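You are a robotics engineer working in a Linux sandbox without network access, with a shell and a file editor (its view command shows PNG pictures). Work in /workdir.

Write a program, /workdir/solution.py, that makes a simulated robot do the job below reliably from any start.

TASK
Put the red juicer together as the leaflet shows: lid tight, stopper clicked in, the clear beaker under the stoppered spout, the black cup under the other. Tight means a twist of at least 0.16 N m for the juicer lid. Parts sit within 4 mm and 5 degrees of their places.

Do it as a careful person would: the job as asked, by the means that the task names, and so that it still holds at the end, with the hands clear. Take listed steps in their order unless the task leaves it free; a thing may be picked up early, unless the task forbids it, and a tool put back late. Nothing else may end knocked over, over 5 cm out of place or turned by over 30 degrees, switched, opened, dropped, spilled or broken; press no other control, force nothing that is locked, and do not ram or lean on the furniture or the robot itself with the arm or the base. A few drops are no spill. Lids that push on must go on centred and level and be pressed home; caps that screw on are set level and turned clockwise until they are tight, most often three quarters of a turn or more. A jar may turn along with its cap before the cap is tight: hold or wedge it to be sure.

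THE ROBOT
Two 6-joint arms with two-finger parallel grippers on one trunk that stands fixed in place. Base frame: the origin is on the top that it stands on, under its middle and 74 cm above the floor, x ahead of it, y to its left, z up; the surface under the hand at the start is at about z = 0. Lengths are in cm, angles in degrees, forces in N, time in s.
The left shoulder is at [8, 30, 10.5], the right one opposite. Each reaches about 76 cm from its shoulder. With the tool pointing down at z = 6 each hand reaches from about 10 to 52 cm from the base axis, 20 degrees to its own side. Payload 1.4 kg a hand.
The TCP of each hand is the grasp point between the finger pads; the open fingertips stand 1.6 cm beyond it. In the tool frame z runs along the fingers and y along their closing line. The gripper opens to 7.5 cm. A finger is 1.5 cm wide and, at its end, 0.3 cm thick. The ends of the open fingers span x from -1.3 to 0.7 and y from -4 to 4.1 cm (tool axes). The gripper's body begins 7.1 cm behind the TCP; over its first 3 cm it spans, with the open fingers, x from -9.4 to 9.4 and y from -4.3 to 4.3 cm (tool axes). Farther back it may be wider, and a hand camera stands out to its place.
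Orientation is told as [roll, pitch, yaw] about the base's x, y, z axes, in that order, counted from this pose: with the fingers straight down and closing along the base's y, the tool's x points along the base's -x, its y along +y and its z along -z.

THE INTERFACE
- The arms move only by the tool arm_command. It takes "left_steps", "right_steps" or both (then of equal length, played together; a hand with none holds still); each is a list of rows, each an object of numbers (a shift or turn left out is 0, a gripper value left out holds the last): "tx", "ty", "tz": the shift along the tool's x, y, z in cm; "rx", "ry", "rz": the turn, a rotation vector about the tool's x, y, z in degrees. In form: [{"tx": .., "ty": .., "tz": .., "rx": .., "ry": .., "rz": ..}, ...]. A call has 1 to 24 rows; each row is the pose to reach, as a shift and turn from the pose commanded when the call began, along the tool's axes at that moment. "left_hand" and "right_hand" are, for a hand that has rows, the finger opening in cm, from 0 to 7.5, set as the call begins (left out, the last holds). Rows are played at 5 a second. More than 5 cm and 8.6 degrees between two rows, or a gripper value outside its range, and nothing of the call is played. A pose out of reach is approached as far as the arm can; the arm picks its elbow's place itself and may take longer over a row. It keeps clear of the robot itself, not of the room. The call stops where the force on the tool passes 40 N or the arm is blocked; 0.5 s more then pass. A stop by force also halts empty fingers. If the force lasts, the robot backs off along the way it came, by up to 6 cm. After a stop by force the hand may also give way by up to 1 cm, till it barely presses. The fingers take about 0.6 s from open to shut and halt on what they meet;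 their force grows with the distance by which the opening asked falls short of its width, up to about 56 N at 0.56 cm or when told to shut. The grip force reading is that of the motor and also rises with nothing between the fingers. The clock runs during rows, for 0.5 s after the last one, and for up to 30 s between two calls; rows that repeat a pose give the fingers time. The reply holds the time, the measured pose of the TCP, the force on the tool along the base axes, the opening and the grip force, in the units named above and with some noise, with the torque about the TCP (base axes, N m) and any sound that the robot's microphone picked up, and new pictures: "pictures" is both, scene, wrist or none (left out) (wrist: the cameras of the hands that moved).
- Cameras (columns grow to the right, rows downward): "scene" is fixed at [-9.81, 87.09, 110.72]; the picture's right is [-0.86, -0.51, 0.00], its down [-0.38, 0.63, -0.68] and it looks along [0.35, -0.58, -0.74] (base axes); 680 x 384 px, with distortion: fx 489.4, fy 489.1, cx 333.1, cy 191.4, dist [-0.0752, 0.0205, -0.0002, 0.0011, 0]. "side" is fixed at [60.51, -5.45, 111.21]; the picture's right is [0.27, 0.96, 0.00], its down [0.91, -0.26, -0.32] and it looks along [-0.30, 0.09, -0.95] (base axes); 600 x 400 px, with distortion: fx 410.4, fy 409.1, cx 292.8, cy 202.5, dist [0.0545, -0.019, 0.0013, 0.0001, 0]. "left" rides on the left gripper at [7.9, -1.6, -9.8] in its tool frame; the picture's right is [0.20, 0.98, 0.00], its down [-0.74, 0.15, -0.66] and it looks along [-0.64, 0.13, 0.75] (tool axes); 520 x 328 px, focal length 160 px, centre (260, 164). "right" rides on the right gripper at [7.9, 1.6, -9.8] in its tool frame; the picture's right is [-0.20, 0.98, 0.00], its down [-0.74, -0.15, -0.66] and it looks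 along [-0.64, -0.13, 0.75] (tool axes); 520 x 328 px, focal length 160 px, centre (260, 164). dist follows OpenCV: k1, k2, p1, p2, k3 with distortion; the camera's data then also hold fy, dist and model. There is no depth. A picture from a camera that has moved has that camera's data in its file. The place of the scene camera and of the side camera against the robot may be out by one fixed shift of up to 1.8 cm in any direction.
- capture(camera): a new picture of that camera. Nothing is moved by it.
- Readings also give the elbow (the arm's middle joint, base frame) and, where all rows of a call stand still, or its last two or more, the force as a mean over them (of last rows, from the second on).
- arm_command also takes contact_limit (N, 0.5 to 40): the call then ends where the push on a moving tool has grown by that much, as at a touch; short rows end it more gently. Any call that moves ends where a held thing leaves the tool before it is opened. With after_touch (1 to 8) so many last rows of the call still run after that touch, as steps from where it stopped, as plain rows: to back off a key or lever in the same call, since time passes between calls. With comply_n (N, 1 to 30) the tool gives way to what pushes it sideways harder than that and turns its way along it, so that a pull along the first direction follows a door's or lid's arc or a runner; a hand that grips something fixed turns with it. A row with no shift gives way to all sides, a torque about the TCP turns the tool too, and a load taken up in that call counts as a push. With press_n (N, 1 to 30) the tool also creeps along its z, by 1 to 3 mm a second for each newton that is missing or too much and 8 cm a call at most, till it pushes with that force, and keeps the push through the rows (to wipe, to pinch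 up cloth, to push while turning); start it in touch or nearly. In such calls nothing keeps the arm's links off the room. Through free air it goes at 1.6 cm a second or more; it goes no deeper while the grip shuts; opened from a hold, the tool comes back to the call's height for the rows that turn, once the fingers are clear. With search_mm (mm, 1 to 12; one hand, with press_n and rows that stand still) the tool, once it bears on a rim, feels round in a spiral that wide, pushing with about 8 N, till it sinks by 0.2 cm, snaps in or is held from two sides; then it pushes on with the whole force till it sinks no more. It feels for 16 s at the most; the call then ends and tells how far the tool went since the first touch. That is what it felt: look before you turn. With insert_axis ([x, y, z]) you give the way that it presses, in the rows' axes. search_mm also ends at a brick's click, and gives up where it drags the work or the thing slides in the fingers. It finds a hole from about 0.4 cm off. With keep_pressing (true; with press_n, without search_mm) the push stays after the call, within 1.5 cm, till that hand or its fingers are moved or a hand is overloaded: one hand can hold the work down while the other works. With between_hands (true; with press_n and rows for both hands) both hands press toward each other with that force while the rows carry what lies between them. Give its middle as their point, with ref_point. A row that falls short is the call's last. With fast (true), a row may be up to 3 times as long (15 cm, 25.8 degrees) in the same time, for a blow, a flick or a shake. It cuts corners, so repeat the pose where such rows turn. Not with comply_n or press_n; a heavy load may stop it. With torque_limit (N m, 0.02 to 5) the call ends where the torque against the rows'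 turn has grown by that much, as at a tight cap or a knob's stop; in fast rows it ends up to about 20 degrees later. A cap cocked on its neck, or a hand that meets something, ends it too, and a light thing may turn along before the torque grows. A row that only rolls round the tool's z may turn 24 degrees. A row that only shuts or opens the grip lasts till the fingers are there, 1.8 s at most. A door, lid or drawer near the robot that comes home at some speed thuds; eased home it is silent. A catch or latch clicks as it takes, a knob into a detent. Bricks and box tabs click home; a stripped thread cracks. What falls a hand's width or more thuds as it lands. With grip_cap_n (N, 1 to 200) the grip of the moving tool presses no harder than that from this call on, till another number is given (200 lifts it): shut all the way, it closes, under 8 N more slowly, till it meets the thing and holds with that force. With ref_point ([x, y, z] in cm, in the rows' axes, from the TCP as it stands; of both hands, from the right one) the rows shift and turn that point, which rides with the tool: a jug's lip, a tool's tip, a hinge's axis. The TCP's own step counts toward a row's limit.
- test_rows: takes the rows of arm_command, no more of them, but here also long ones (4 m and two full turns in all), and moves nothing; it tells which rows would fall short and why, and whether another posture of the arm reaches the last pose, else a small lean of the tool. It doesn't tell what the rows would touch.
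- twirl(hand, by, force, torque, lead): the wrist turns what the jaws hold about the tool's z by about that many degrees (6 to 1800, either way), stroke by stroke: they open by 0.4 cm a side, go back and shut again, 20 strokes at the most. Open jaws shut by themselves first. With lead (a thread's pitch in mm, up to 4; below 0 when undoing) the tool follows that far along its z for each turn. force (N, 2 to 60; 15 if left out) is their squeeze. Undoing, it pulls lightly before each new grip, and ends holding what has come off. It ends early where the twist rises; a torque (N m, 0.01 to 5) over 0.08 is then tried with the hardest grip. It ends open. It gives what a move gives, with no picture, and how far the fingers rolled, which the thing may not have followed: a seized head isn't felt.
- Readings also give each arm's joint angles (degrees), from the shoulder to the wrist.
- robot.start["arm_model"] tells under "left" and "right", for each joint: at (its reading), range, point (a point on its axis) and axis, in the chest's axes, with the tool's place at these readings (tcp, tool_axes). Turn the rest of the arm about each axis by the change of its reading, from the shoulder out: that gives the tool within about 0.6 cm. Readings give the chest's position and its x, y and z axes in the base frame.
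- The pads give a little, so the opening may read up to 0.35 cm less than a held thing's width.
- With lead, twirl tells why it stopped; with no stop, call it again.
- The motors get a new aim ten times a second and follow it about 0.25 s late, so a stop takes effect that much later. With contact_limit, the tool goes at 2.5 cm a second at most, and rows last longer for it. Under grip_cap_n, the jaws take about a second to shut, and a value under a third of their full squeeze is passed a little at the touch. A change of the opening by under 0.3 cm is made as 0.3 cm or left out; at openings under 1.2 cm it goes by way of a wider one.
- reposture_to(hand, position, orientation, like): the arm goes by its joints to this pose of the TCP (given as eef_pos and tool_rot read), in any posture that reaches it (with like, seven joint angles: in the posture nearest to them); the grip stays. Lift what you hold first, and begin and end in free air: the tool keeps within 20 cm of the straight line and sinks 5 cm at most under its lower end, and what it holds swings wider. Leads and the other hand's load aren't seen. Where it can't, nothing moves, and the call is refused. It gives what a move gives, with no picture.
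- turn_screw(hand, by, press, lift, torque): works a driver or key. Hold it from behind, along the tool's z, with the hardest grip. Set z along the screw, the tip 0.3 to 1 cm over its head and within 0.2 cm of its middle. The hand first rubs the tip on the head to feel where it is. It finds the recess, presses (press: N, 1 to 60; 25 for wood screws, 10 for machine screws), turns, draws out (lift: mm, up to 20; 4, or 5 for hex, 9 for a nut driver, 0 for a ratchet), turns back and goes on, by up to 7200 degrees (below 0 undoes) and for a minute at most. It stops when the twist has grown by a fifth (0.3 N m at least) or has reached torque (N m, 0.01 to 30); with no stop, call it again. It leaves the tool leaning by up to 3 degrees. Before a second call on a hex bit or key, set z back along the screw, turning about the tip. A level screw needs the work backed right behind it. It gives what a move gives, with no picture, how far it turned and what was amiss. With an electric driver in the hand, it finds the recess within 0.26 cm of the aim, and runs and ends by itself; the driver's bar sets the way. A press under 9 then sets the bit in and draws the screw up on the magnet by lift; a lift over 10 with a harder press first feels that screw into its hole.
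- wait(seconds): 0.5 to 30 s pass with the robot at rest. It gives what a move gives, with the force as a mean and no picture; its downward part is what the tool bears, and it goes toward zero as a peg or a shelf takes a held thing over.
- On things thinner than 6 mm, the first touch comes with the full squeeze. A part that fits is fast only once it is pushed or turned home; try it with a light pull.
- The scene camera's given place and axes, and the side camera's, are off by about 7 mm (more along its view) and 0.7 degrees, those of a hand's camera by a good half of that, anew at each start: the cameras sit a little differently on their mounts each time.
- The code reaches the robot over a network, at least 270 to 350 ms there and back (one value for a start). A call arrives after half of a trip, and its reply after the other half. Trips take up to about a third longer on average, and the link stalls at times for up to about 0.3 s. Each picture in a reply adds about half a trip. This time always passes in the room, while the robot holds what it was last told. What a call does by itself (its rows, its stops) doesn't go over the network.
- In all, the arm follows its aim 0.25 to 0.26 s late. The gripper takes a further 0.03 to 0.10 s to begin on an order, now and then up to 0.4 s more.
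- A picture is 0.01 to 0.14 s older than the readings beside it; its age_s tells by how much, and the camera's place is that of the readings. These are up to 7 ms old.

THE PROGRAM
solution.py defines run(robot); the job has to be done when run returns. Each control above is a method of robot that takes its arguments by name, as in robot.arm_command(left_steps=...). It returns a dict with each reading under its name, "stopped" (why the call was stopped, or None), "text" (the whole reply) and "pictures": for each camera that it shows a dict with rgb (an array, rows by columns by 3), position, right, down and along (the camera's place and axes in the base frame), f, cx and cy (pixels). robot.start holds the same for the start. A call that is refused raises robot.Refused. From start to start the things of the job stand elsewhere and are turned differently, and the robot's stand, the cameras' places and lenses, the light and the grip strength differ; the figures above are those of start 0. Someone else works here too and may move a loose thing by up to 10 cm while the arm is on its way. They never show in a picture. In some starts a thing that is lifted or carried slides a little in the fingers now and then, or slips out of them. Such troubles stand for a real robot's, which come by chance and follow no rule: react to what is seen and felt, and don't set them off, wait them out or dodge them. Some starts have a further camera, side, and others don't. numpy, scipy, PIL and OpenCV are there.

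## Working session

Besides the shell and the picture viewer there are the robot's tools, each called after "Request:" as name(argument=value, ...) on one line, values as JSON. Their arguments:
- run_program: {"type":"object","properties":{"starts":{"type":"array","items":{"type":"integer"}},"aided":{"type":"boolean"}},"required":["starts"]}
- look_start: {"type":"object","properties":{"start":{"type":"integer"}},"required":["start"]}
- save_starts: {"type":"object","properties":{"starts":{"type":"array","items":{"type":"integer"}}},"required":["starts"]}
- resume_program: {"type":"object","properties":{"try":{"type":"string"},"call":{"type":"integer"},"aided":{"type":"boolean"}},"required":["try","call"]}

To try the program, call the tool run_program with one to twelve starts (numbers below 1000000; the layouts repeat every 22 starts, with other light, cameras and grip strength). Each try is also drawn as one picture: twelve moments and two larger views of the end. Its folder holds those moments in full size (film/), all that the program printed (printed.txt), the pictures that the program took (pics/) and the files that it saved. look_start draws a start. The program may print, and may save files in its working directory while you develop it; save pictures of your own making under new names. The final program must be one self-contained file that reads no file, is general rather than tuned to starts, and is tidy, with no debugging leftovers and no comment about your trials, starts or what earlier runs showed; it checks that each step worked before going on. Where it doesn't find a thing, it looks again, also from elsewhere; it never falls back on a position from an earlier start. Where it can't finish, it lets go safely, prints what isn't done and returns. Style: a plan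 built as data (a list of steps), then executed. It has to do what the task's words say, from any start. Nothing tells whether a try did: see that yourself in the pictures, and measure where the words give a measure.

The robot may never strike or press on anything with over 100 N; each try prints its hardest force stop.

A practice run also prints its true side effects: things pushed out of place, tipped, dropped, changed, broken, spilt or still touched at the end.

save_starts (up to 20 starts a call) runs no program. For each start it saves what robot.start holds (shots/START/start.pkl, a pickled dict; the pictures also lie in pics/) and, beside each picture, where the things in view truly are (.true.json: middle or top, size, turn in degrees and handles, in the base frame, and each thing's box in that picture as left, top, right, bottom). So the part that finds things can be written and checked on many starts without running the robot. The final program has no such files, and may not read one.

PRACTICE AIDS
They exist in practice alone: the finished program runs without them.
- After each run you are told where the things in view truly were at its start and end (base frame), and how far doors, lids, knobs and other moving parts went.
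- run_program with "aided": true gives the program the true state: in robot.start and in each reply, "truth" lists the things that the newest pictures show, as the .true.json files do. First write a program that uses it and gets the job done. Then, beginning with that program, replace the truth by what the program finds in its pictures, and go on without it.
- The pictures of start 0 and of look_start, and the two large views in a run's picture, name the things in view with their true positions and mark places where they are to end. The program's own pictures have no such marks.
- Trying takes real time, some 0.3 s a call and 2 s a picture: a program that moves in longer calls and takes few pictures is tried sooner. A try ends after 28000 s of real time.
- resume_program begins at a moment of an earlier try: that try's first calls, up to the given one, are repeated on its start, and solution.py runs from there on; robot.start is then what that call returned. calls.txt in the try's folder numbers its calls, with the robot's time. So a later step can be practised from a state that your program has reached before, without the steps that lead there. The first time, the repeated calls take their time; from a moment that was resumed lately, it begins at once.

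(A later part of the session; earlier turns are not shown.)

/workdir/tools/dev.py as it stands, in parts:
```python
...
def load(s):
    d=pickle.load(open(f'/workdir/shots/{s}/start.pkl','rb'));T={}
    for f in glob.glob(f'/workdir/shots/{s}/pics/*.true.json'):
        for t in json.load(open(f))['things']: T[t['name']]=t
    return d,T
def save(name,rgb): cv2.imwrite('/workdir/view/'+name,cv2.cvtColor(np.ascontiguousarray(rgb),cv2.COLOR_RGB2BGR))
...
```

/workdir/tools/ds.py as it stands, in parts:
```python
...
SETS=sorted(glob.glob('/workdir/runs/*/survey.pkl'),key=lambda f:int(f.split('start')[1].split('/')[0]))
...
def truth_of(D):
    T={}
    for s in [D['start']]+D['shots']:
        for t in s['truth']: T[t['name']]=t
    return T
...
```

```bash
cd /workdir; cat src/finding.py src/hands.py src/cell.py
```

```text
from vision import *
# --- cut ---

# ----------------------------------------------------------------------------------------
# Searching the whole table for a part.
# ----------------------------------------------------------------------------------------

PLACES = np.array([(x, y, 0) for x in np.arange(3, 66, 0.6) for y in np.arange(-88, 88, 0.6)
                   if np.hypot(x - 8, abs(y) - 30) < 62], np.float32)


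def spread_evenly(count, limit):
    return np.unique(np.linspace(0, count - 1, limit).astype(int))


@cache
def template(name, elevation):
    """How a part's round pieces look from its +x side: edge points, their tangents, patches, their colours."""
    axes = euler("y", -elevation) @ np.array([(0, 0, -1), (1, 0, 0), (0, -1, 0)])
    blank = dict(rgb=np.full((200, 200, 3), 200), f=350, cx=100, cy=100)
    picture, scene = Picture(blank, pose(PARTS[name].middle - 55 * axes[:, 2], axes)), {name: np.eye(4)}
    outline = Outline.of_part(picture, scene, name, 1.5, round_only=True)
    clear = np.flatnonzero(outline.contrasts[:, 2] > 0.4 * outline.contrasts[:, 2].max())
    edges = clear[spread_evenly(len(clear), 48)]
    patches = np.vstack([solid.surface(0.4) for solid in PARTS[name].solids if solid.round])
    pixels = picture.project(patches)[0]
    inside = cKDTree(outline.seen(picture, np.eye(4))[0]).query(pixels)[0]
    inside = np.flatnonzero(inside > min(3, np.percentile(inside, 70)))
    chosen = inside[spread_evenly(len(inside), 20)]
    colours = shade(scene, picture.eye[:3, 3], picture.rays(pixels[chosen]))
    return outline.points[edges], outline.tangents[edges], patches[chosen], colours


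def evidence(picture, name, places):
    """For each place on the table, how much it looks like the part, and how well it can be seen."""
    distances = picture.edge_distances(faint=name == "beaker")
    likeness, weights = np.zeros((2, len(places)))
    toward = picture.eye[:3, 3] - places - PARTS[name].middle
    scales = picture.focal / np.linalg.norm(toward, axis=1)
    elevations = 10 * np.round(np.degrees(np.arcsin(unit(toward)[:, 2])) / 10)
    pixels, depths = picture.project(places + PARTS[name].middle)
    in_view = (depths > 8) & (pixels > 0).all(1) & (pixels < picture.size).all(1) & (elevations > 0)
    for elevation in np.unique(elevations[in_view]):
        points, tangents, patches, colours = template(name, elevation)
        group = np.flatnonzero(in_view & (elevations == elevation))
        for rows in np.array_split(group, len(group) // 2000 + 1):
            frames = standing(*places[rows].T, np.degrees(np.arctan2(toward[rows, 1], toward[rows, 0])))
            pixels, ahead, spots = (picture.project(apply(frames, local))[0]
                                    for local in (points, points + 0.05 * tangents, patches))
            run = ahead - pixels
            directions = np.round(np.arctan2(run[..., 0], -run[..., 1]) * DIRECTIONS / (2 * np.pi)).astype(int)
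            misses = distances[(directions, *picture.indices(pixels))] / (0.8 + 0.3 * scales[rows, None])
            errors = np.square(picture.image[picture.indices(spots)] - colours).sum(-1)
            shown, patches_shown = picture.covers(pixels), picture.covers(spots)
            likeness[rows] = ((np.exp(-misses) * shown).sum(1) / (shown.sum(1) + 2)
                              * np.sqrt((np.exp(-errors / 0.15) * patches_shown).sum(1) / (patches_shown.sum(1) + 1)))
            weights[rows] = shown.mean(1) ** 2 * np.minimum(scales[rows] / 4, 1.3)
    return likeness, weights
from finding import *
# --- cut ---

# ----------------------------------------------------------------------------------------
# One arm with its gripper and camera.  All poses given to it are true poses of the tool.
# ----------------------------------------------------------------------------------------

WIDE_OPEN = 7.5
ROWS_PER_CALL = 24
BRISK, CARRYING, GENTLE = spreads(4.2, 7.2), spreads(3.2, 5.5), spreads(0.8, 3.0)     # longest rows
PARKED = np.array([-45, -42, 122, 38, 90, 0.0])


def read_pose(reply, side):
    return pose(reply[f"{side}_eef_pos"], euler("xyz", *reply[f"{side}_tool_rot"]) @ TOOL_DOWN)


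def mirrored(joints, side):
    """A posture of the left arm, for the arm on the given side."""
    return joints if side == "left" else (joints - (0, 0, 0, 0, 180, 0)) * (-1, 1, 1, 1, -1, -1)


def paced(poses, longest):
    """Indices into finely spaced poses that make rows which start and end slowly."""
    shifts = np.linalg.norm(np.diff(poses[:, :3, 3], axis=0), axis=1)
    turns = np.linalg.norm(turn_of(poses[1:, :3, :3] @ np.swapaxes(poses[:-1, :3, :3], 1, 2)), axis=1)
    effort = np.r_[0, np.cumsum(np.maximum(shifts / longest[0], turns / longest[3]))]
    count = int(effort[-1]) + 3
    speeds = np.minimum(np.minimum(np.arange(count), np.arange(count)[::-1]) / 3 + 1 / 3, 1)
    marks = np.cumsum(speeds) / speeds.sum() * effort[-1]
    return np.minimum(np.searchsorted(effort, marks), len(poses) - 1)


class Hand:
    def __init__(self, robot, side, belief):
        self.robot, self.side, self.belief = robot, side, belief
        self.aim = read_pose(robot.start, side)         # the pose last commanded, as the motors count
        self.tool = Tool(belief, Chain(side, robot.start), self.aim)
        self.mount = inverse(self.aim) @ camera_pose(robot.start["pictures"][side])
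        self.camera = Frame(belief, self.tool, self.mount, spreads(0.3, 0.35))
        self.opening, self.load = robot.start[f"{side}_grip_width"], None

    @property
    def pose(self):
        return self.tool.pose

    def spheres(self, joints=None):
        """Rough spheres around the whole arm, as it stands or in a given posture."""
        chain = self.tool.true_chain()
        joints = chain.solve(self.pose) if joints is None else joints
        fingers = beads((-1, 0, -2), (-4, 0, -6), 6.0)
        return np.vstack([carried(chain.forward(joints)[0], np.vstack([fingers, chain.palm])),
                          chain.link_spheres(joints), chain.column])

    def command(self, readings, origin, opening=None, **options):
        """Play rows that lead from an origin to the given poses.  Returns why they stopped, if so."""
        steps = inverse(origin) @ np.array(readings)
        rows = np.c_[steps[:, :3, 3], np.degrees(turn_of(steps))].tolist()
        options[f"{self.side}_steps"] = [dict(zip(("tx", "ty", "tz", "rx", "ry", "rz"), row)) for row in rows]
        if opening is not None:
            options[f"{self.side}_hand"] = float(np.clip(opening, 0, WIDE_OPEN))
        self.reply = self.robot.arm_command(**options)
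        self.tool.moved_to(read_pose(self.reply, self.side))
        self.opening = self.reply[f"{self.side}_grip_width"]
        stopped = self.reply["stopped"] or next((key for key in self.reply if "out of reach" in key), None)
        self.aim = self.tool.reading if stopped else self.aim @ steps[-1]
        return stopped

    def follow(self, poses, **options):
        """Move through true poses, counted from where the tool has got to."""
        readings, origin = [self.tool.reading_for(target) for target in poses], self.tool.reading
        for first in range(0, len(readings), ROWS_PER_CALL):
            batch = readings[first:first + ROWS_PER_CALL]
            stopped = self.command(batch, origin, **options)
            if stopped:
                return stopped
            origin = batch[-1]
        return None

    def glide(self, target, pace=GENTLE, **options):
        """Move along a straight line."""
        start, twist = self.pose, twist_between(self.pose, target)
        poses = np.array([nudged(start, share * twist) for share in np.linspace(0, 1, 200)])
        return self.follow(poses[paced(poses, pace)], **options)

    def swing(self, postures, **options):
        """Move through free air along straight lines of the joints."""
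        joints = np.vstack([np.linspace(a, b, int(6 * np.abs(a - b).max()) + 2)
                            for a, b in zip(postures, postures[1:])])
        poses = self.tool.true_chain().forward(joints)[0]
        stopped = self.follow(poses[paced(poses, CARRYING if self.load else BRISK)], **options)
        self.aim = self.tool.reading
        return stopped

    def settle(self, target, within=spreads(0.08, 0.6)):
        """Work off what the joints' friction leaves between the tool and its target."""
        for _ in range(3):
            if (np.abs(twist_between(self.pose, target)) < within).all():
                break
            self.follow([target])

    def lean(self, target, push=0.0, rows=2):
        """Go toward a near pose while in touch with something, without building up side force.

        The command is set beyond the target by the present lag, within bounds, and by push downward.
        """
        lag = np.clip(twist_between(self.tool.reading, self.aim), -spreads(0.4, 1.2), spreads(0.4, 1.2))
        self.aim_at(shifted(nudged(self.tool.reading_for(target), lag), -push * UP), rows)

    def aim_at(self, reading, rows):
        twist = twist_between(self.aim, reading)
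        rows = max(rows, int(np.abs(twist / CARRYING).max() * 1.8) + 1)
        return self.command([nudged(self.aim, share * twist) for share in np.linspace(0, 1, rows + 1)[1:]], self.aim)

    def relax(self):
        """Take back the push of a command that lies beyond where the tool has got to."""
        self.aim_at(self.tool.reading, 2)

    def set_fingers(self, opening, force=200):
        self.command([self.aim] * 2, self.aim, opening, grip_cap_n=force)

    def capture(self):
        """A picture from the hand's camera, with the hand's own shape hidden."""
        data = self.robot.capture(camera=self.side)["pictures"][self.side]
        self.tool.moved_to(camera_pose(data) @ inverse(self.mount))
        picture = Picture(data, self.camera.pose)
        self.hide_from(picture)
        return picture

    def hide_from(self, picture):
        for piece in FINGER:
            for side in (-1, 1):
                picture.hide_hull(apply(self.pose, (np.array(piece) + (0, self.opening / 2, 0)) * (1, side, 1)))
        for xs, ys, zs in (((-9.2, 0.7), (-6.2, 6.2), (-8, -6.3)), ((-8.5, 0), (-4.5, 4.5), (-13, -8))):
            picture.hide_hull(apply(self.pose, [(x, y, z) for x in xs for y in ys for z in zs]))

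    def check_mount(self, picture):
        """Learn from the open fingers' edges how the camera sits on the hand."""
        points, tangents = along_lines(FINGER_EDGES[:, 0], FINGER_EDGES[:, 1], 0.1)
        points = points + (0, self.opening / 2, 0)
        outline = Outline(np.vstack([points, points * (1, -1, 1)]), np.vstack([tangents, tangents * (-1, 1, -1)]),
                          np.full((2 * len(points), 3), 0.7))
        outline.weights *= 0.3
        jacobian = relative_jacobian(self.tool, self.camera)
        picture.eye, prior = self.camera.pose, self.belief.doubt(jacobian) + MODEL_ERROR
        twist, posterior, agreement = outline.fit(picture, self.pose, prior, outline.search(picture, self.pose, prior))
        if agreement > 0.7:
            self.belief.update(jacobian, prior, twist, posterior)
        picture.eye = self.camera.pose
        return agreement
from hands import *
# --- cut ---

# ----------------------------------------------------------------------------------------
# The work cell: both hands, and what is known of the parts and of the clutter.
# ----------------------------------------------------------------------------------------

CONFIRMED = 0.5                     # share of a part's expected edges that proves it to be there
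SURVEY = np.array([(-70, -12, 95, 72, 52, 100), (42, -9, 83, 73, 92, 99),
                   (78, -32, 109, 74, 132, -100), (-4, -18, 94, 75, 136, -93)], float)


class Cell:
    def __init__(self, robot):
        self.robot, self.belief = robot, Belief()
        self.hands = [Hand(robot, side, self.belief) for side in SIDES]
        self.things = {}
        self.clutter = cKDTree(np.empty((0, 3)))

    def other(self, hand):
        return self.hands[hand is self.hands[0]]

    def scene(self, without=None):
        return {name: thing.pose for name, thing in self.things.items() if name != without}

    def put(self, name, parent, frame, deviations):
        """Take a part to have this pose in the room, and to ride on the parent from now on."""
        local = inverse(parent.pose) @ frame if parent else frame
        if name in self.things:
            self.things[name].reset(parent, local, deviations)
        else:
            self.things[name] = Frame(self.belief, parent, local, deviations)

    # -- seeing ---------------------------------------------------------------------------

    def hide_robot(self, picture, holder=None):
        picture.hide_spheres(np.vstack([MAST_SPHERES] + [
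            hand.tool.chain.column if hand is holder else hand.spheres() for hand in self.hands]))

    def align(self, picture, camera):
        """Turn a badly known camera so that the parts fall onto their edges."""
        picture.eye, scene = camera.pose, self.scene()
        views = [(inverse(camera.pose) @ scene[name], Outline.of_part(picture, scene, name, 5)) for name in scene]
        outline = Outline(np.vstack([apply(frame, view.points) for frame, view in views]),
                          np.vstack([view.tangents @ frame[:3, :3].T for frame, view in views]),
                          np.vstack([view.contrasts for _, view in views]))
        jacobian = -adjoint(inverse(camera.pose)) @ camera.jacobian()
        prior = self.belief.doubt(jacobian) + MODEL_ERROR
        if len(outline.points) > 50 and outline.wander(picture, camera.pose, prior) > 3:
            self.belief.update(jacobian, prior, outline.search(picture, camera.pose, prior))

    def track(self, picture, camera, name):
        """Refine a part's pose from a picture.  Returns how well it shows there; None if out of sight."""
        picture.eye, thing, scene = camera.pose, self.things[name], self.scene()
        outline = Outline.of_part(picture, scene, name)
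        if outline.weights.sum() < 6:
            return None
        jacobian = relative_jacobian(thing, camera)
        prior, twist = self.belief.doubt(jacobian) + MODEL_ERROR, np.zeros(6)
        if outline.wander(picture, thing.pose, prior) > 1.5:
            twist = outline.search(picture, thing.pose, prior)
            outline = Outline.of_part(picture, {**scene, name: twisted(thing.pose, twist)}, name)
            if outline.weights.sum() < 6:
                return 0.0
        twist, posterior, agreement = outline.fit(picture, thing.pose, prior, twist)
        if agreement > CONFIRMED and twist @ np.linalg.solve(prior, twist) < 40:
            self.belief.update(jacobian, prior, twist, posterior)
            return agreement
        return min(agreement, CONFIRMED)

    def study(self, picture, camera, within=np.inf):
        """Track the parts within some distance of the camera, those that look largest first."""
        distances = {name: np.linalg.norm(apply(frame, PARTS[name].middle) - camera.pose[:3, 3])
                     for name, frame in self.scene().items()}
        names = sorted(distances, key=lambda name: distances[name] / PARTS[name].span)
        agreements = {name: self.track(picture, camera, name) for name in names if distances[name] < within}
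        picture.eye = camera.pose
        return {name: agreement for name, agreement in agreements.items() if agreement is not None}

    def look(self, hand):
        """Take a picture with the hand's camera; returns how well each nearby part shows in it."""
        self.picture = hand.capture()
        self.hide_robot(self.picture, hand)
        return self.study(self.picture, hand.camera, within=42)

    # -- moving ---------------------------------------------------------------------------

    def space(self, hand, without=None, parked=False):
        """The room for one hand, with the other one where it is or parked."""
        other = self.other(hand)
        spheres = other.spheres(mirrored(PARKED, other.side) if parked else None)
        return Space(hand.tool.true_chain(), self.scene(without), self.clutter, spheres)

    def travel(self, hand, target, opening=None):
        """Take the hand through free air to a pose."""
        space = self.space(hand, hand.load)
        load = hand.load and (hand.load, self.things[hand.load].local)
        ends = space.chain.solve(np.array([hand.pose, target]))
        for margin in (3.0, 1.8, 0.9):
            postures = space.path(*ends, max(hand.opening, opening or 0), load, margin - 0.1)
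            if postures is not None:
                break
        else:
            raise Failure(f"the {hand.side} hand has no free way")
        stopped = hand.swing(postures, opening=opening)
        if stopped:
            raise Failure(f"the {hand.side} hand was stopped on its way ({stopped})")

    def park(self, hand):
        target = hand.tool.true_chain().forward(mirrored(PARKED, hand.side))[0]
        if np.linalg.norm(target[:3, 3] - hand.pose[:3, 3]) > 4:
            self.travel(hand, target)
```

```bash
cd /workdir; cat src/job.py; cat tools/harness.py tools/ds.py tools/dev.py tools/py tools/last.sh tools/mont.py; cat solution.py; cat /tmp/d3.py
```

```text
from cell import *
# --- cut ---


@dataclass
class Seat:
    """Where a part belongs, in the base's frame, and the way to it from where it hovers."""
    place: tuple
    way: tuple
    drop: float = 0.0


SEATS = dict(drum=Seat((0, 0, 12.5), (0, 0, 6.5)), wiper=Seat((0, 0, 13.1), (0, 0, 8.0), 2.0),
             strainer=Seat((0, 0, 13), (0, 0, 8.1), 1.0), auger=Seat((0, 0, 13.2), (0, 0, 7.9)),
             lid=Seat((0, 0, 19.2), (0, 0, 2.8)), hopper=Seat((0, 0, 24.2), (0, 0, 3.6)),
             pusher=Seat((0, 0, 21.6), (0, 0, 8.7)), stopper=Seat((-9.22, 0, 14.95), (0, 0, 2.5)),
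             beaker=Seat((-11.3, 0, 0), (-4, 0, 0.7)), cup=Seat((11, 0, 0), (4, 0, 0.7)))
HOVER = 3.0 * UP


def survey(cell):
    for hand in cell.hands:
        start = hand.tool.true_chain().solve(hand.pose)
        hand.swing([start, start - (0, 30, 0, 0, 0, 0), mirrored(PARKED, hand.side)])
    cell.find_parts()
    for hand in cell.hands:
        for posture in (*SURVEY, PARKED):
            hand.swing([hand.tool.true_chain().solve(hand.pose), mirrored(posture, hand.side)])
            if posture is not PARKED:
                cell.picture = picture = hand.capture()
                hand.check_mount(picture)
                cell.hide_robot(picture, hand)
                cell.align(picture, hand.camera)
                cell.study(picture, hand.camera)


def picking_strains(cell, name, frame):
    return {hand: cell.space(hand, name, parked=True).strains(name, frame, HOVER, PARTS[name].grip.opening, 0.4)
            for hand in cell.hands}


def placing_strains(cell, name, base):
    seat, lift = SEATS[name], SEATS[name].drop * UP
    return {hand: cell.space(hand, name, parked=True).strains(
        name, base @ pose(seat.place + lift), base[:3, :3] @ seat.way - lift, PARTS[name].grip.width + 1, 0.2)
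        for hand in cell.hands}


def free_spots(cell, name, count=6):
    """Well spread places on the table with room around them for the part."""
    spots = np.array([(x, y, 0.0) for x in range(20, 48, 2) for y in range(-50, 61, 2)])
    obstacles = np.vstack([apply(frame, PARTS[other].skin) for other, frame in cell.scene(name).items()]
                          + [cell.clutter.data] + [hand.tool.chain.column[:, :3] for hand in cell.hands])
    room = cKDTree(obstacles[:, :2]).query(spots[:, :2])[0] - PARTS[name].radius
    detour = sum(np.linalg.norm(spots - cell.things[end].pose[:3, 3], axis=1) for end in (name, "base"))
    merit, chosen = np.where(room > 1.5, np.minimum(room, 7) - detour / 15, -np.inf), []
    while len(chosen) < count and np.isfinite(merit.max()):
        chosen.append(spots[merit.argmax()])
        merit[np.linalg.norm(spots - chosen[-1], axis=1) < 10] = -np.inf
    return chosen


def choose_transfer(cell, name):
    """A hand and a grip; and, where one grip will not do for the whole way, a stop on the table."""
    pickings = picking_strains(cell, name, cell.things[name].pose)
    placings = placing_strains(cell, name, cell.things["base"].pose)
    options = [(*best_grip(name, pickings, placings), None)]
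    if options[0][0] > min(placing.min() for placing in placings.values()) + 9:
        for spot in free_spots(cell, name):
            there = picking_strains(cell, name, pose(spot))
            for yaw in HEADINGS if PARTS[name].period else (0,):
                stop = {hand: turned(strains, yaw) for hand, strains in there.items()}
                cost, hand, grip = best_grip(name, pickings, stop)
                options.append((cost + best_grip(name, stop, placings)[0] + 3, hand, grip, standing(*spot, yaw)))
    cost, *choice = min(options, key=lambda option: option[0])
    if not np.isfinite(cost):
        raise Failure(f"no grip takes the {name} to its place")
    print("  transfer", round(cost, 1), choice[0].side, 180 - round(tilt_of(choice[1])), choice[2] is not None and choice[2][:2, 3])
    return choice


def pick(cell, name, hand, grip):
    part, thing = PARTS[name], cell.things[name]
    cell.park(cell.other(hand))
    cell.travel(hand, shifted(thing.pose @ grip, HOVER), part.grip.opening)
    cell.belief.loosen(thing.slots, spreads(0.2, 1.0) * STANDING)
    if cell.look(hand).get(name, 0) <= CONFIRMED:
        print("not confirmed")
    hand.glide(thing.pose @ grip, 1.5 * GENTLE)
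    hand.settle(thing.pose @ grip)
    hand.set_fingers(0, part.grip.force)
    cell.put(name, hand.tool, hand.pose @ inverse(grip), spreads(0.25, 3))
    hand.load = name
    hand.glide(shifted(hand.pose, HOVER), 2 * GENTLE)
    cell.look(hand)
    print("  in hand", twist_between(inverse(grip), thing.local) * (1, 1, 1, 57, 57, 57), hand.opening)


def place(cell, name, hand, parent, goal, way, drop=0.0):
    thing, space, turns = cell.things[name], cell.space(hand, name), fitting_turns(name)
    anchor = lambda: parent.pose if parent else np.eye(4)
    tools = anchor() @ goal @ standing(yaw=turns) @ inverse(thing.local)
    way = anchor()[:3, :3] @ way
    strains = space.strain(shifted(tools[:, None], np.linspace(drop * UP, way, 3)), hand.opening + 1, 0)
    local = goal @ standing(yaw=turns[strains.argmin()])
    target = lambda: anchor() @ local @ inverse(thing.local)
    cell.travel(hand, shifted(target(), way))
    cell.belief.loosen(thing.slots, spreads(0.1, 1.0))
    cell.look(hand)
    hand.settle(shifted(target(), way))
    if way[:2].any():
        hand.glide(shifted(target(), way[2] * UP))
        hand.settle(shifted(target(), way[2] * UP))
    heights = np.arange(0, way[2], 0.2)
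    cramped = space.clearance(space.chain.solve(shifted(target(), heights[:, None] * UP)), hand.opening + 0.6) < 0.1
    lowest = heights[cramped].max() + 0.2 if drop and cramped.any() else -1.5
    push = 0.0
    while True:
        height = hand.pose[2, 3] - target()[2, 3]
        step = min(1.5, height - lowest)
        hand.lean(shifted(target(), (height - step) * UP), push, 3)
        cell.report(hand, name, target())
        sunk = height - (hand.pose[2, 3] - target()[2, 3])
        if sunk < 0.2 * step or height - step < lowest + 0.01:
            break
    cell.look(hand)
    hand.relax()
    cell.report(hand, name, target())
    cell.put(name, parent, thing.pose, spreads(0.3 + drop * UP / 2, 2) * (1 if parent else STANDING))
    if not parent:
        thing.local = standing(*thing.local[:2, 3], 0, yaw_of(thing.local))
    hand.load = None
    hand.set_fingers(PARTS[name].grip.width + 1)
    hand.glide(shifted(hand.pose, HOVER + drop * UP), 2 * GENTLE)
    cell.look(hand)


def fit(cell, name):
    while True:
        hand, grip, stop = choose_transfer(cell, name)
        pick(cell, name, hand, grip)
        if stop is None:
            return place(cell, name, hand, cell.things["base"], pose(SEATS[name].place), SEATS[name].way, SEATS[name].drop)
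        place(cell, name, hand, None, stop, HOVER)


PLAN = [(survey,)] + [(fit, name) for name in SEATS]
from dev import *
import job,cell as cellmod,traceback
from job import *
class Proxy:
    def __init__(s,robot,n=0): s.r=robot;s.start=robot.start;s.n=n;s.truth={};s.note(robot.start);s.Refused=robot.Refused;s.log=[]
    def note(s,r):
        for t in r.get('truth',[]) or []: s.truth[t['name']]=t
        s.fresh={t['name'] for t in r.get('truth',[]) or []}
    def __getattr__(s,k):
        if k.startswith('__') or k=='r': raise AttributeError(k)
        def f(**kw):
            r=getattr(s.r,k)(**kw);s.n+=1;s.note(r)
            if r.get('stopped'): print('  STOP',s.n,r['stopped'])
            for x in r:
                if 'sound' in x or 'heard' in x or 'micro' in x or 'reach' in x: print('  NOTE',s.n,x,r[x])
            s.log.append((s.n,k,kw,{a:b for a,b in r.items() if a!='pictures'}));return r
        return f
    def __getstate__(s): return dict(n=s.n,truth=s.truth,start=s.start,log=[])
def overlay(c,p,tag,ag):
    im=cv2.resize(np.uint8(np.clip(p.image*.8,0,1)**.7*255),None,fx=1.5,fy=1.5,interpolation=cv2.INTER_CUBIC);sc=c.scene()
    for n in ag:
        o=Outline.of_part(p,sc,n,6)
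        if len(o.points):
            for q in (o.seen(p,sc[n])[0]+.5)*1.5-.5: cv2.circle(im,np.int32(q*4),3,(0,255,255) if ag[n]>CONFIRMED else (255,0,255),-1,cv2.LINE_AA,2)
    if p.size[0]==520: im=np.ascontiguousarray(im[::-1,::-1])
    cv2.putText(im,tag,(5,18),0,.55,(255,255,0));cv2.imwrite('ov_%s.jpg'%tag.split()[0],im[...,::-1],[1,88])
study0=Cell.study
def study(c,p,cam,within=np.inf):
    ag=study0(c,p,cam,within);R=c.robot;c.nl=getattr(c,'nl',0)+1
    print('  L%d #%d'%(c.nl,R.n),' '.join('%s%.0f'%(n[:3],100*a) for n,a in ag.items()));overlay(c,p,'%03d #%d'%(c.nl,R.n),ag);return ag
Cell.study=study
def find_parts(c):
    R=c.robot
    for cam in('scene','side'): R.capture(camera=cam)
    for n,T in true_poses(R.truth.values()).items(): c.put(n,None,T,spreads(.5,3)*STANDING)
    c.clutter=cKDTree(true_clutter(R.truth.values()))
def report(c,hand,name,target):
    e=twist_between(target,hand.pose);r=hand.reply
    print('   #%d off'%c.robot.n,e[:3],np.degrees(e[3:]).round(1),'lag',(hand.aim-hand.tool.reading)[:3,3],'F',r[hand.side+'_force'],'w',hand.opening)
Cell.report=report
def status(c):
    R=c.robot;T=true_poses(R.truth.values(),99);out=[]
    if 'base' not in T: return
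    inv={v:k for k,v in NAMES.items()}
    for n,f in c.things.items():
        if f.parent is not None and n in T:
            a=inverse(T['base'])@T[n];b=inverse(c.things['base'].pose)@f.pose;out.append('   %s true %s y%.0f t%s | est %s y%.0f t%.1f'%(n,a[:3,3],yaw_of(a),R.truth[inv[n]]['tilt'],b[:3,3],yaw_of(b),tilt_of(b)))
    print('\n'.join(out[-3:]))
def go(robot,plan,resume=None,truth_init=True):
    t0=time.time();first=0;out=sys.stdout;sys.stdout=open('dev.txt','w',1)
    if truth_init: Cell.find_parts=find_parts
    if resume:
        c=pickle.load(open('/workdir/runs/%s/ck%d.pkl'%resume,'rb'));R=c.robot;R.r=robot;R.Refused=robot.Refused;first=resume[1]
    else: R=Proxy(robot);c=Cell(R)
    try:
        for k,(f,*a) in list(enumerate(plan))[first:]:
            c.picture=None;pickle.dump(c,open('ck%d.pkl'%k,'wb'));print('STEP',k,f.__name__,a,'call',R.n,'t%.0f cpu%.0f'%(time.time()-t0,time.process_time()));f(c,*a);status(c)
        c.picture=None;pickle.dump(c,open('ck%d.pkl'%len(plan),'wb'));print('END',len(plan),'call',R.n,'t%.0f cpu%.0f'%(time.time()-t0,time.process_time()))
    except Exception: traceback.print_exc(file=sys.stdout)
    pickle.dump(R.log,open('log.pkl','wb'));sys.stdout=out;print('real %.0f s'%(time.time()-t0))
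from dev import *
from cell import *
SETS=sorted(glob.glob('/workdir/runs/*/survey.pkl'),key=lambda f:int(f.split('start')[1].split('/')[0]))
class R: pass
def truth_of(D):
    T={}
    for s in [D['start']]+D['shots']:
        for t in s['truth']: T[t['name']]=t
    return T
def calibrated(f):
    D=pickle.load(open(f,'rb'));r=R();r.start=D['start'];c=Cell(r);T=truth_of(D);P=true_poses(T.values());out=[]
    for n,F in P.items(): c.put(n,None,F,spreads(.05,.5)*STANDING)
    for s in D['shots']:
        for h in c.hands: h.tool.moved_to(s['reading'][h.side]);h.opening=s['opening'][h.side]
        h=next((h for h in c.hands if h.side==s['cam']),None)
        cam=h.camera if h else Frame(c.belief,None,camera_pose(s['data']),spreads(1.2,.7))
        p=Picture(s['data'],cam.pose)
        if h: h.hide_from(p);h.check_mount(p)
        c.hide_robot(p,h);c.align(p,cam);ag=c.study(p,cam);out.append((s['cam'],p,ag))
    return c,P,out
import sys; sys.path.insert(0,'/workdir/src')
import pickle,json,glob,os,time,cv2,numpy as np
np.set_printoptions(precision=2,suppress=True,linewidth=170)
from geometry import *
NAMES={'juicer base':'base','juicer drum':'drum','wiper frame':'wiper','juicer strainer':'strainer','auger':'auger','hopper':'hopper','pusher':'pusher','juice beaker':'beaker','pulp cup':'cup','juicer lid':'lid','spout stopper':'stopper'}
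OFF={'base':(0,1.43),'drum':(-.23,1.09)}
def load(s):
    d=pickle.load(open(f'/workdir/shots/{s}/start.pkl','rb'));T={}
    for f in glob.glob(f'/workdir/shots/{s}/pics/*.true.json'):
        for t in json.load(open(f))['things']: T[t['name']]=t
    return d,T
def save(name,rgb): cv2.imwrite('/workdir/view/'+name,cv2.cvtColor(np.ascontiguousarray(rgb),cv2.COLOR_RGB2BGR))
def true_poses(truth,tilt=3):
    return {NAMES[t['name']]:standing(*t['centre'][:2],t['foot_top_z'][0],t['yaw'])@standing(*-np.array(OFF.get(NAMES[t['name']],(0.,0.)))) for t in truth if t['name'] in NAMES and t['tilt']<tilt}
def true_clutter(truth):
    from parts import circle
    P=[[500,0,0]];D=None
    for t in truth:
        if 'bottle' in t['name']: P+=[np.r_[t['centre'][:2],z] for z in range(0,9,2)]
        if t['name']=='leaflet': D=t['centre'][1]
    if D is not None: P+=[(52.3+z*.5,D+y,z) for y in range(-20,21,2) for z in range(0,27,2)]
    return np.array(P,float)
#!/bin/bash
OPENBLAS_NUM_THREADS=1 OMP_NUM_THREADS=1 OPENCV_FOR_THREADS_NUM=1 PYTHONPATH=/workdir/tools:/workdir/src:$PYTHONPATH exec python "$@"
d=$(ls -d /workdir/runs/* | tail -${1:-1} | head -1); echo $d; cut -c1-170 $d/dev.txt | sed 's/  */ /g; s/\[ /[/g'
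import sys,cv2,numpy as np
# mont.py out cols scale [r] files...
out,cols,sc=sys.argv[1],int(sys.argv[2]),float(sys.argv[3]);fs=sys.argv[4:];rot=fs[0]=='r'
if rot: fs=fs[1:]
ims=[]
for f in fs:
    im=cv2.imread(f)
    if rot: im=im[::-1,::-1]
    im=cv2.resize(im,None,fx=sc,fy=sc,interpolation=cv2.INTER_CUBIC if sc>1 else cv2.INTER_AREA)
    cv2.putText(im,f.split('/')[-1][:-4],(5,18),0,0.55,(0,255,255),1); ims.append(im)
H=max(i.shape[0] for i in ims);W=max(i.shape[1] for i in ims)
ims=[cv2.copyMakeBorder(i,0,H-i.shape[0],0,W-i.shape[1],0) for i in ims]
while len(ims)%cols: ims.append(np.zeros_like(ims[0]))
cv2.imwrite('/workdir/view/'+out,np.vstack([np.hstack(ims[i:i+cols]) for i in range(0,len(ims),cols)]))
import sys; sys.path.insert(0,'/workdir/tools')
from harness import *
def run(robot):
    t0=time.time();R=Proxy(robot);c=Cell(R);shots=[]
    def shot(cam):
        r=R.capture(camera=cam);shots.append(dict(cam=cam,data=r['pictures'][cam],reading={h.side:h.tool.reading for h in c.hands},opening={h.side:h.opening for h in c.hands},truth=r['truth']))
    for hand in c.hands:
        start=hand.tool.true_chain().solve(hand.pose)
        hand.swing([start,start-(0,30,0,0,0,0),mirrored(PARKED,hand.side)])
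    for cam in ('scene','side'):
        if cam in robot.start['pictures']: shot(cam)
    for hand in c.hands:
        for posture in (*SURVEY,PARKED):
            hand.swing([hand.tool.true_chain().solve(hand.pose),mirrored(posture,hand.side)])
            if posture is not PARKED: shot(hand.side)
    pickle.dump(dict(start=robot.start,shots=shots),open('survey.pkl','wb'));open('dev.txt','w').write('%s %.0f %.0f'%(time.strftime('%X',time.gmtime(t0)),time.time()-t0,time.process_time()))
from ds import *
from finding import *
S={n:[] for n in PARTS};S1={n:[] for n in PARTS}
for f in SETS[:int(sys.argv[1])]:
    c,P,V=calibrated(f);t0=time.process_time()
    for n in PARTS:
        E=np.array([evidence(p,n,PLACES) for _,p,_ in V]);d=np.linalg.norm(PLACES-c.things[n].pose[:3,3],axis=1)
        m=(E[:,0]*E[:,1]).sum(0)/(E[:,1].sum(0)+.5);k=np.where(d>2.5,m,0).argmax();S[n].append('%.0f/%.0f'%(100*m[d<1].max(),100*m[k]))
        m=E[0,0]*np.minimum(E[0,1]/E[0,1].max()*2,1);S1[n].append('%.0f/%.0f'%(100*m[d<1].max(),100*m[d>2.5].max()))
print(time.process_time()-t0)
for n in PARTS: print(n[:5],' '.join(S[n]),'|',' '.join(S1[n]))
```

```bash
cd /workdir; cat > /tmp/v1.py <<'E'
from ds import *
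f=[s for s in SETS if 'start%s/'%sys.argv[1] in s][0]
D=pickle.load(open(f,'rb'))
ims=[D['start']['pictures']['scene']['rgb'],D['start']['pictures']['side']['rgb']]+[s['data']['rgb'] for s in D['shots'][:2]]
ims=[cv2.copyMakeBorder(i,0,400-i.shape[0],0,680-i.shape[1],0) for i in ims]
save('a.png',np.vstack([np.hstack(ims[:2]),np.hstack(ims[2:])]))
ims=[s['data']['rgb'][::-1,::-1] for s in D['shots'][2:]]
save('b.png',np.vstack([np.hstack(ims[0:3]),np.hstack(ims[3:6]),np.hstack(ims[6:8]+[ims[0]*0])]))
for t in truth_of(D).values(): print(t['name'],t['centre'],t.get('size'))
E
tools/py /tmp/v1.py 7
```

```text
juicer base [41.2, 28.5, 9.0] [12.4, 15.8, 18.0]
juicer drum [39.0, 70.8, 3.8] [21.1, 15.0, 7.5]
wiper frame [12.5, 64.1, 2.5] [11.9, 11.9, 5.0]
juicer strainer [36.7, 42.1, 3.2] [8.2, 8.2, 6.4]
auger [13.2, 51.0, 3.7] [6.5, 6.5, 7.4]
hopper [26.6, 2.7, 2.6] [11.0, 11.0, 5.2]
pusher [27.3, 38.5, 4.5] [4.9, 4.9, 9.0]
juice beaker [23.0, 28.7, 5.3] [7.0, 7.0, 10.5]
pulp cup [9.1, 16.2, 5.3] [7.0, 7.0, 10.5]
juicer lid [42.9, 6.0, 3.8] [13.7, 13.7, 7.5]
spout stopper [20.6, 41.8, 1.3] [2.3, 2.3, 2.5]
melon shot bottle [43.0, -24.2, 4.1] [3.5, 3.5, 8.2]
coconut shot bottle [34.0, -24.0, 4.1] [3.5, 3.5, 8.2]
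beet shot bottle [37.0, -16.5, 4.1] [3.5, 3.5, 8.2]
berry shot bottle [45.5, -17.0, 4.1] [3.5, 3.5, 8.2]
kale shot bottle [26.0, -32.0, 4.1] [3.5, 3.5, 8.2]
week rack [41.0, -42.0, 1.5] [25.0, 12.8, 3.0]
ginger shot bottle [26.0, -23.5, 4.1] [3.5, 3.5, 8.2]
carrot shot bottle [28.5, -16.0, 4.1] [3.5, 3.5, 8.2]
leaflet [61.4, -42.0, 13.3] [42.0, 19.3, 26.5]
```

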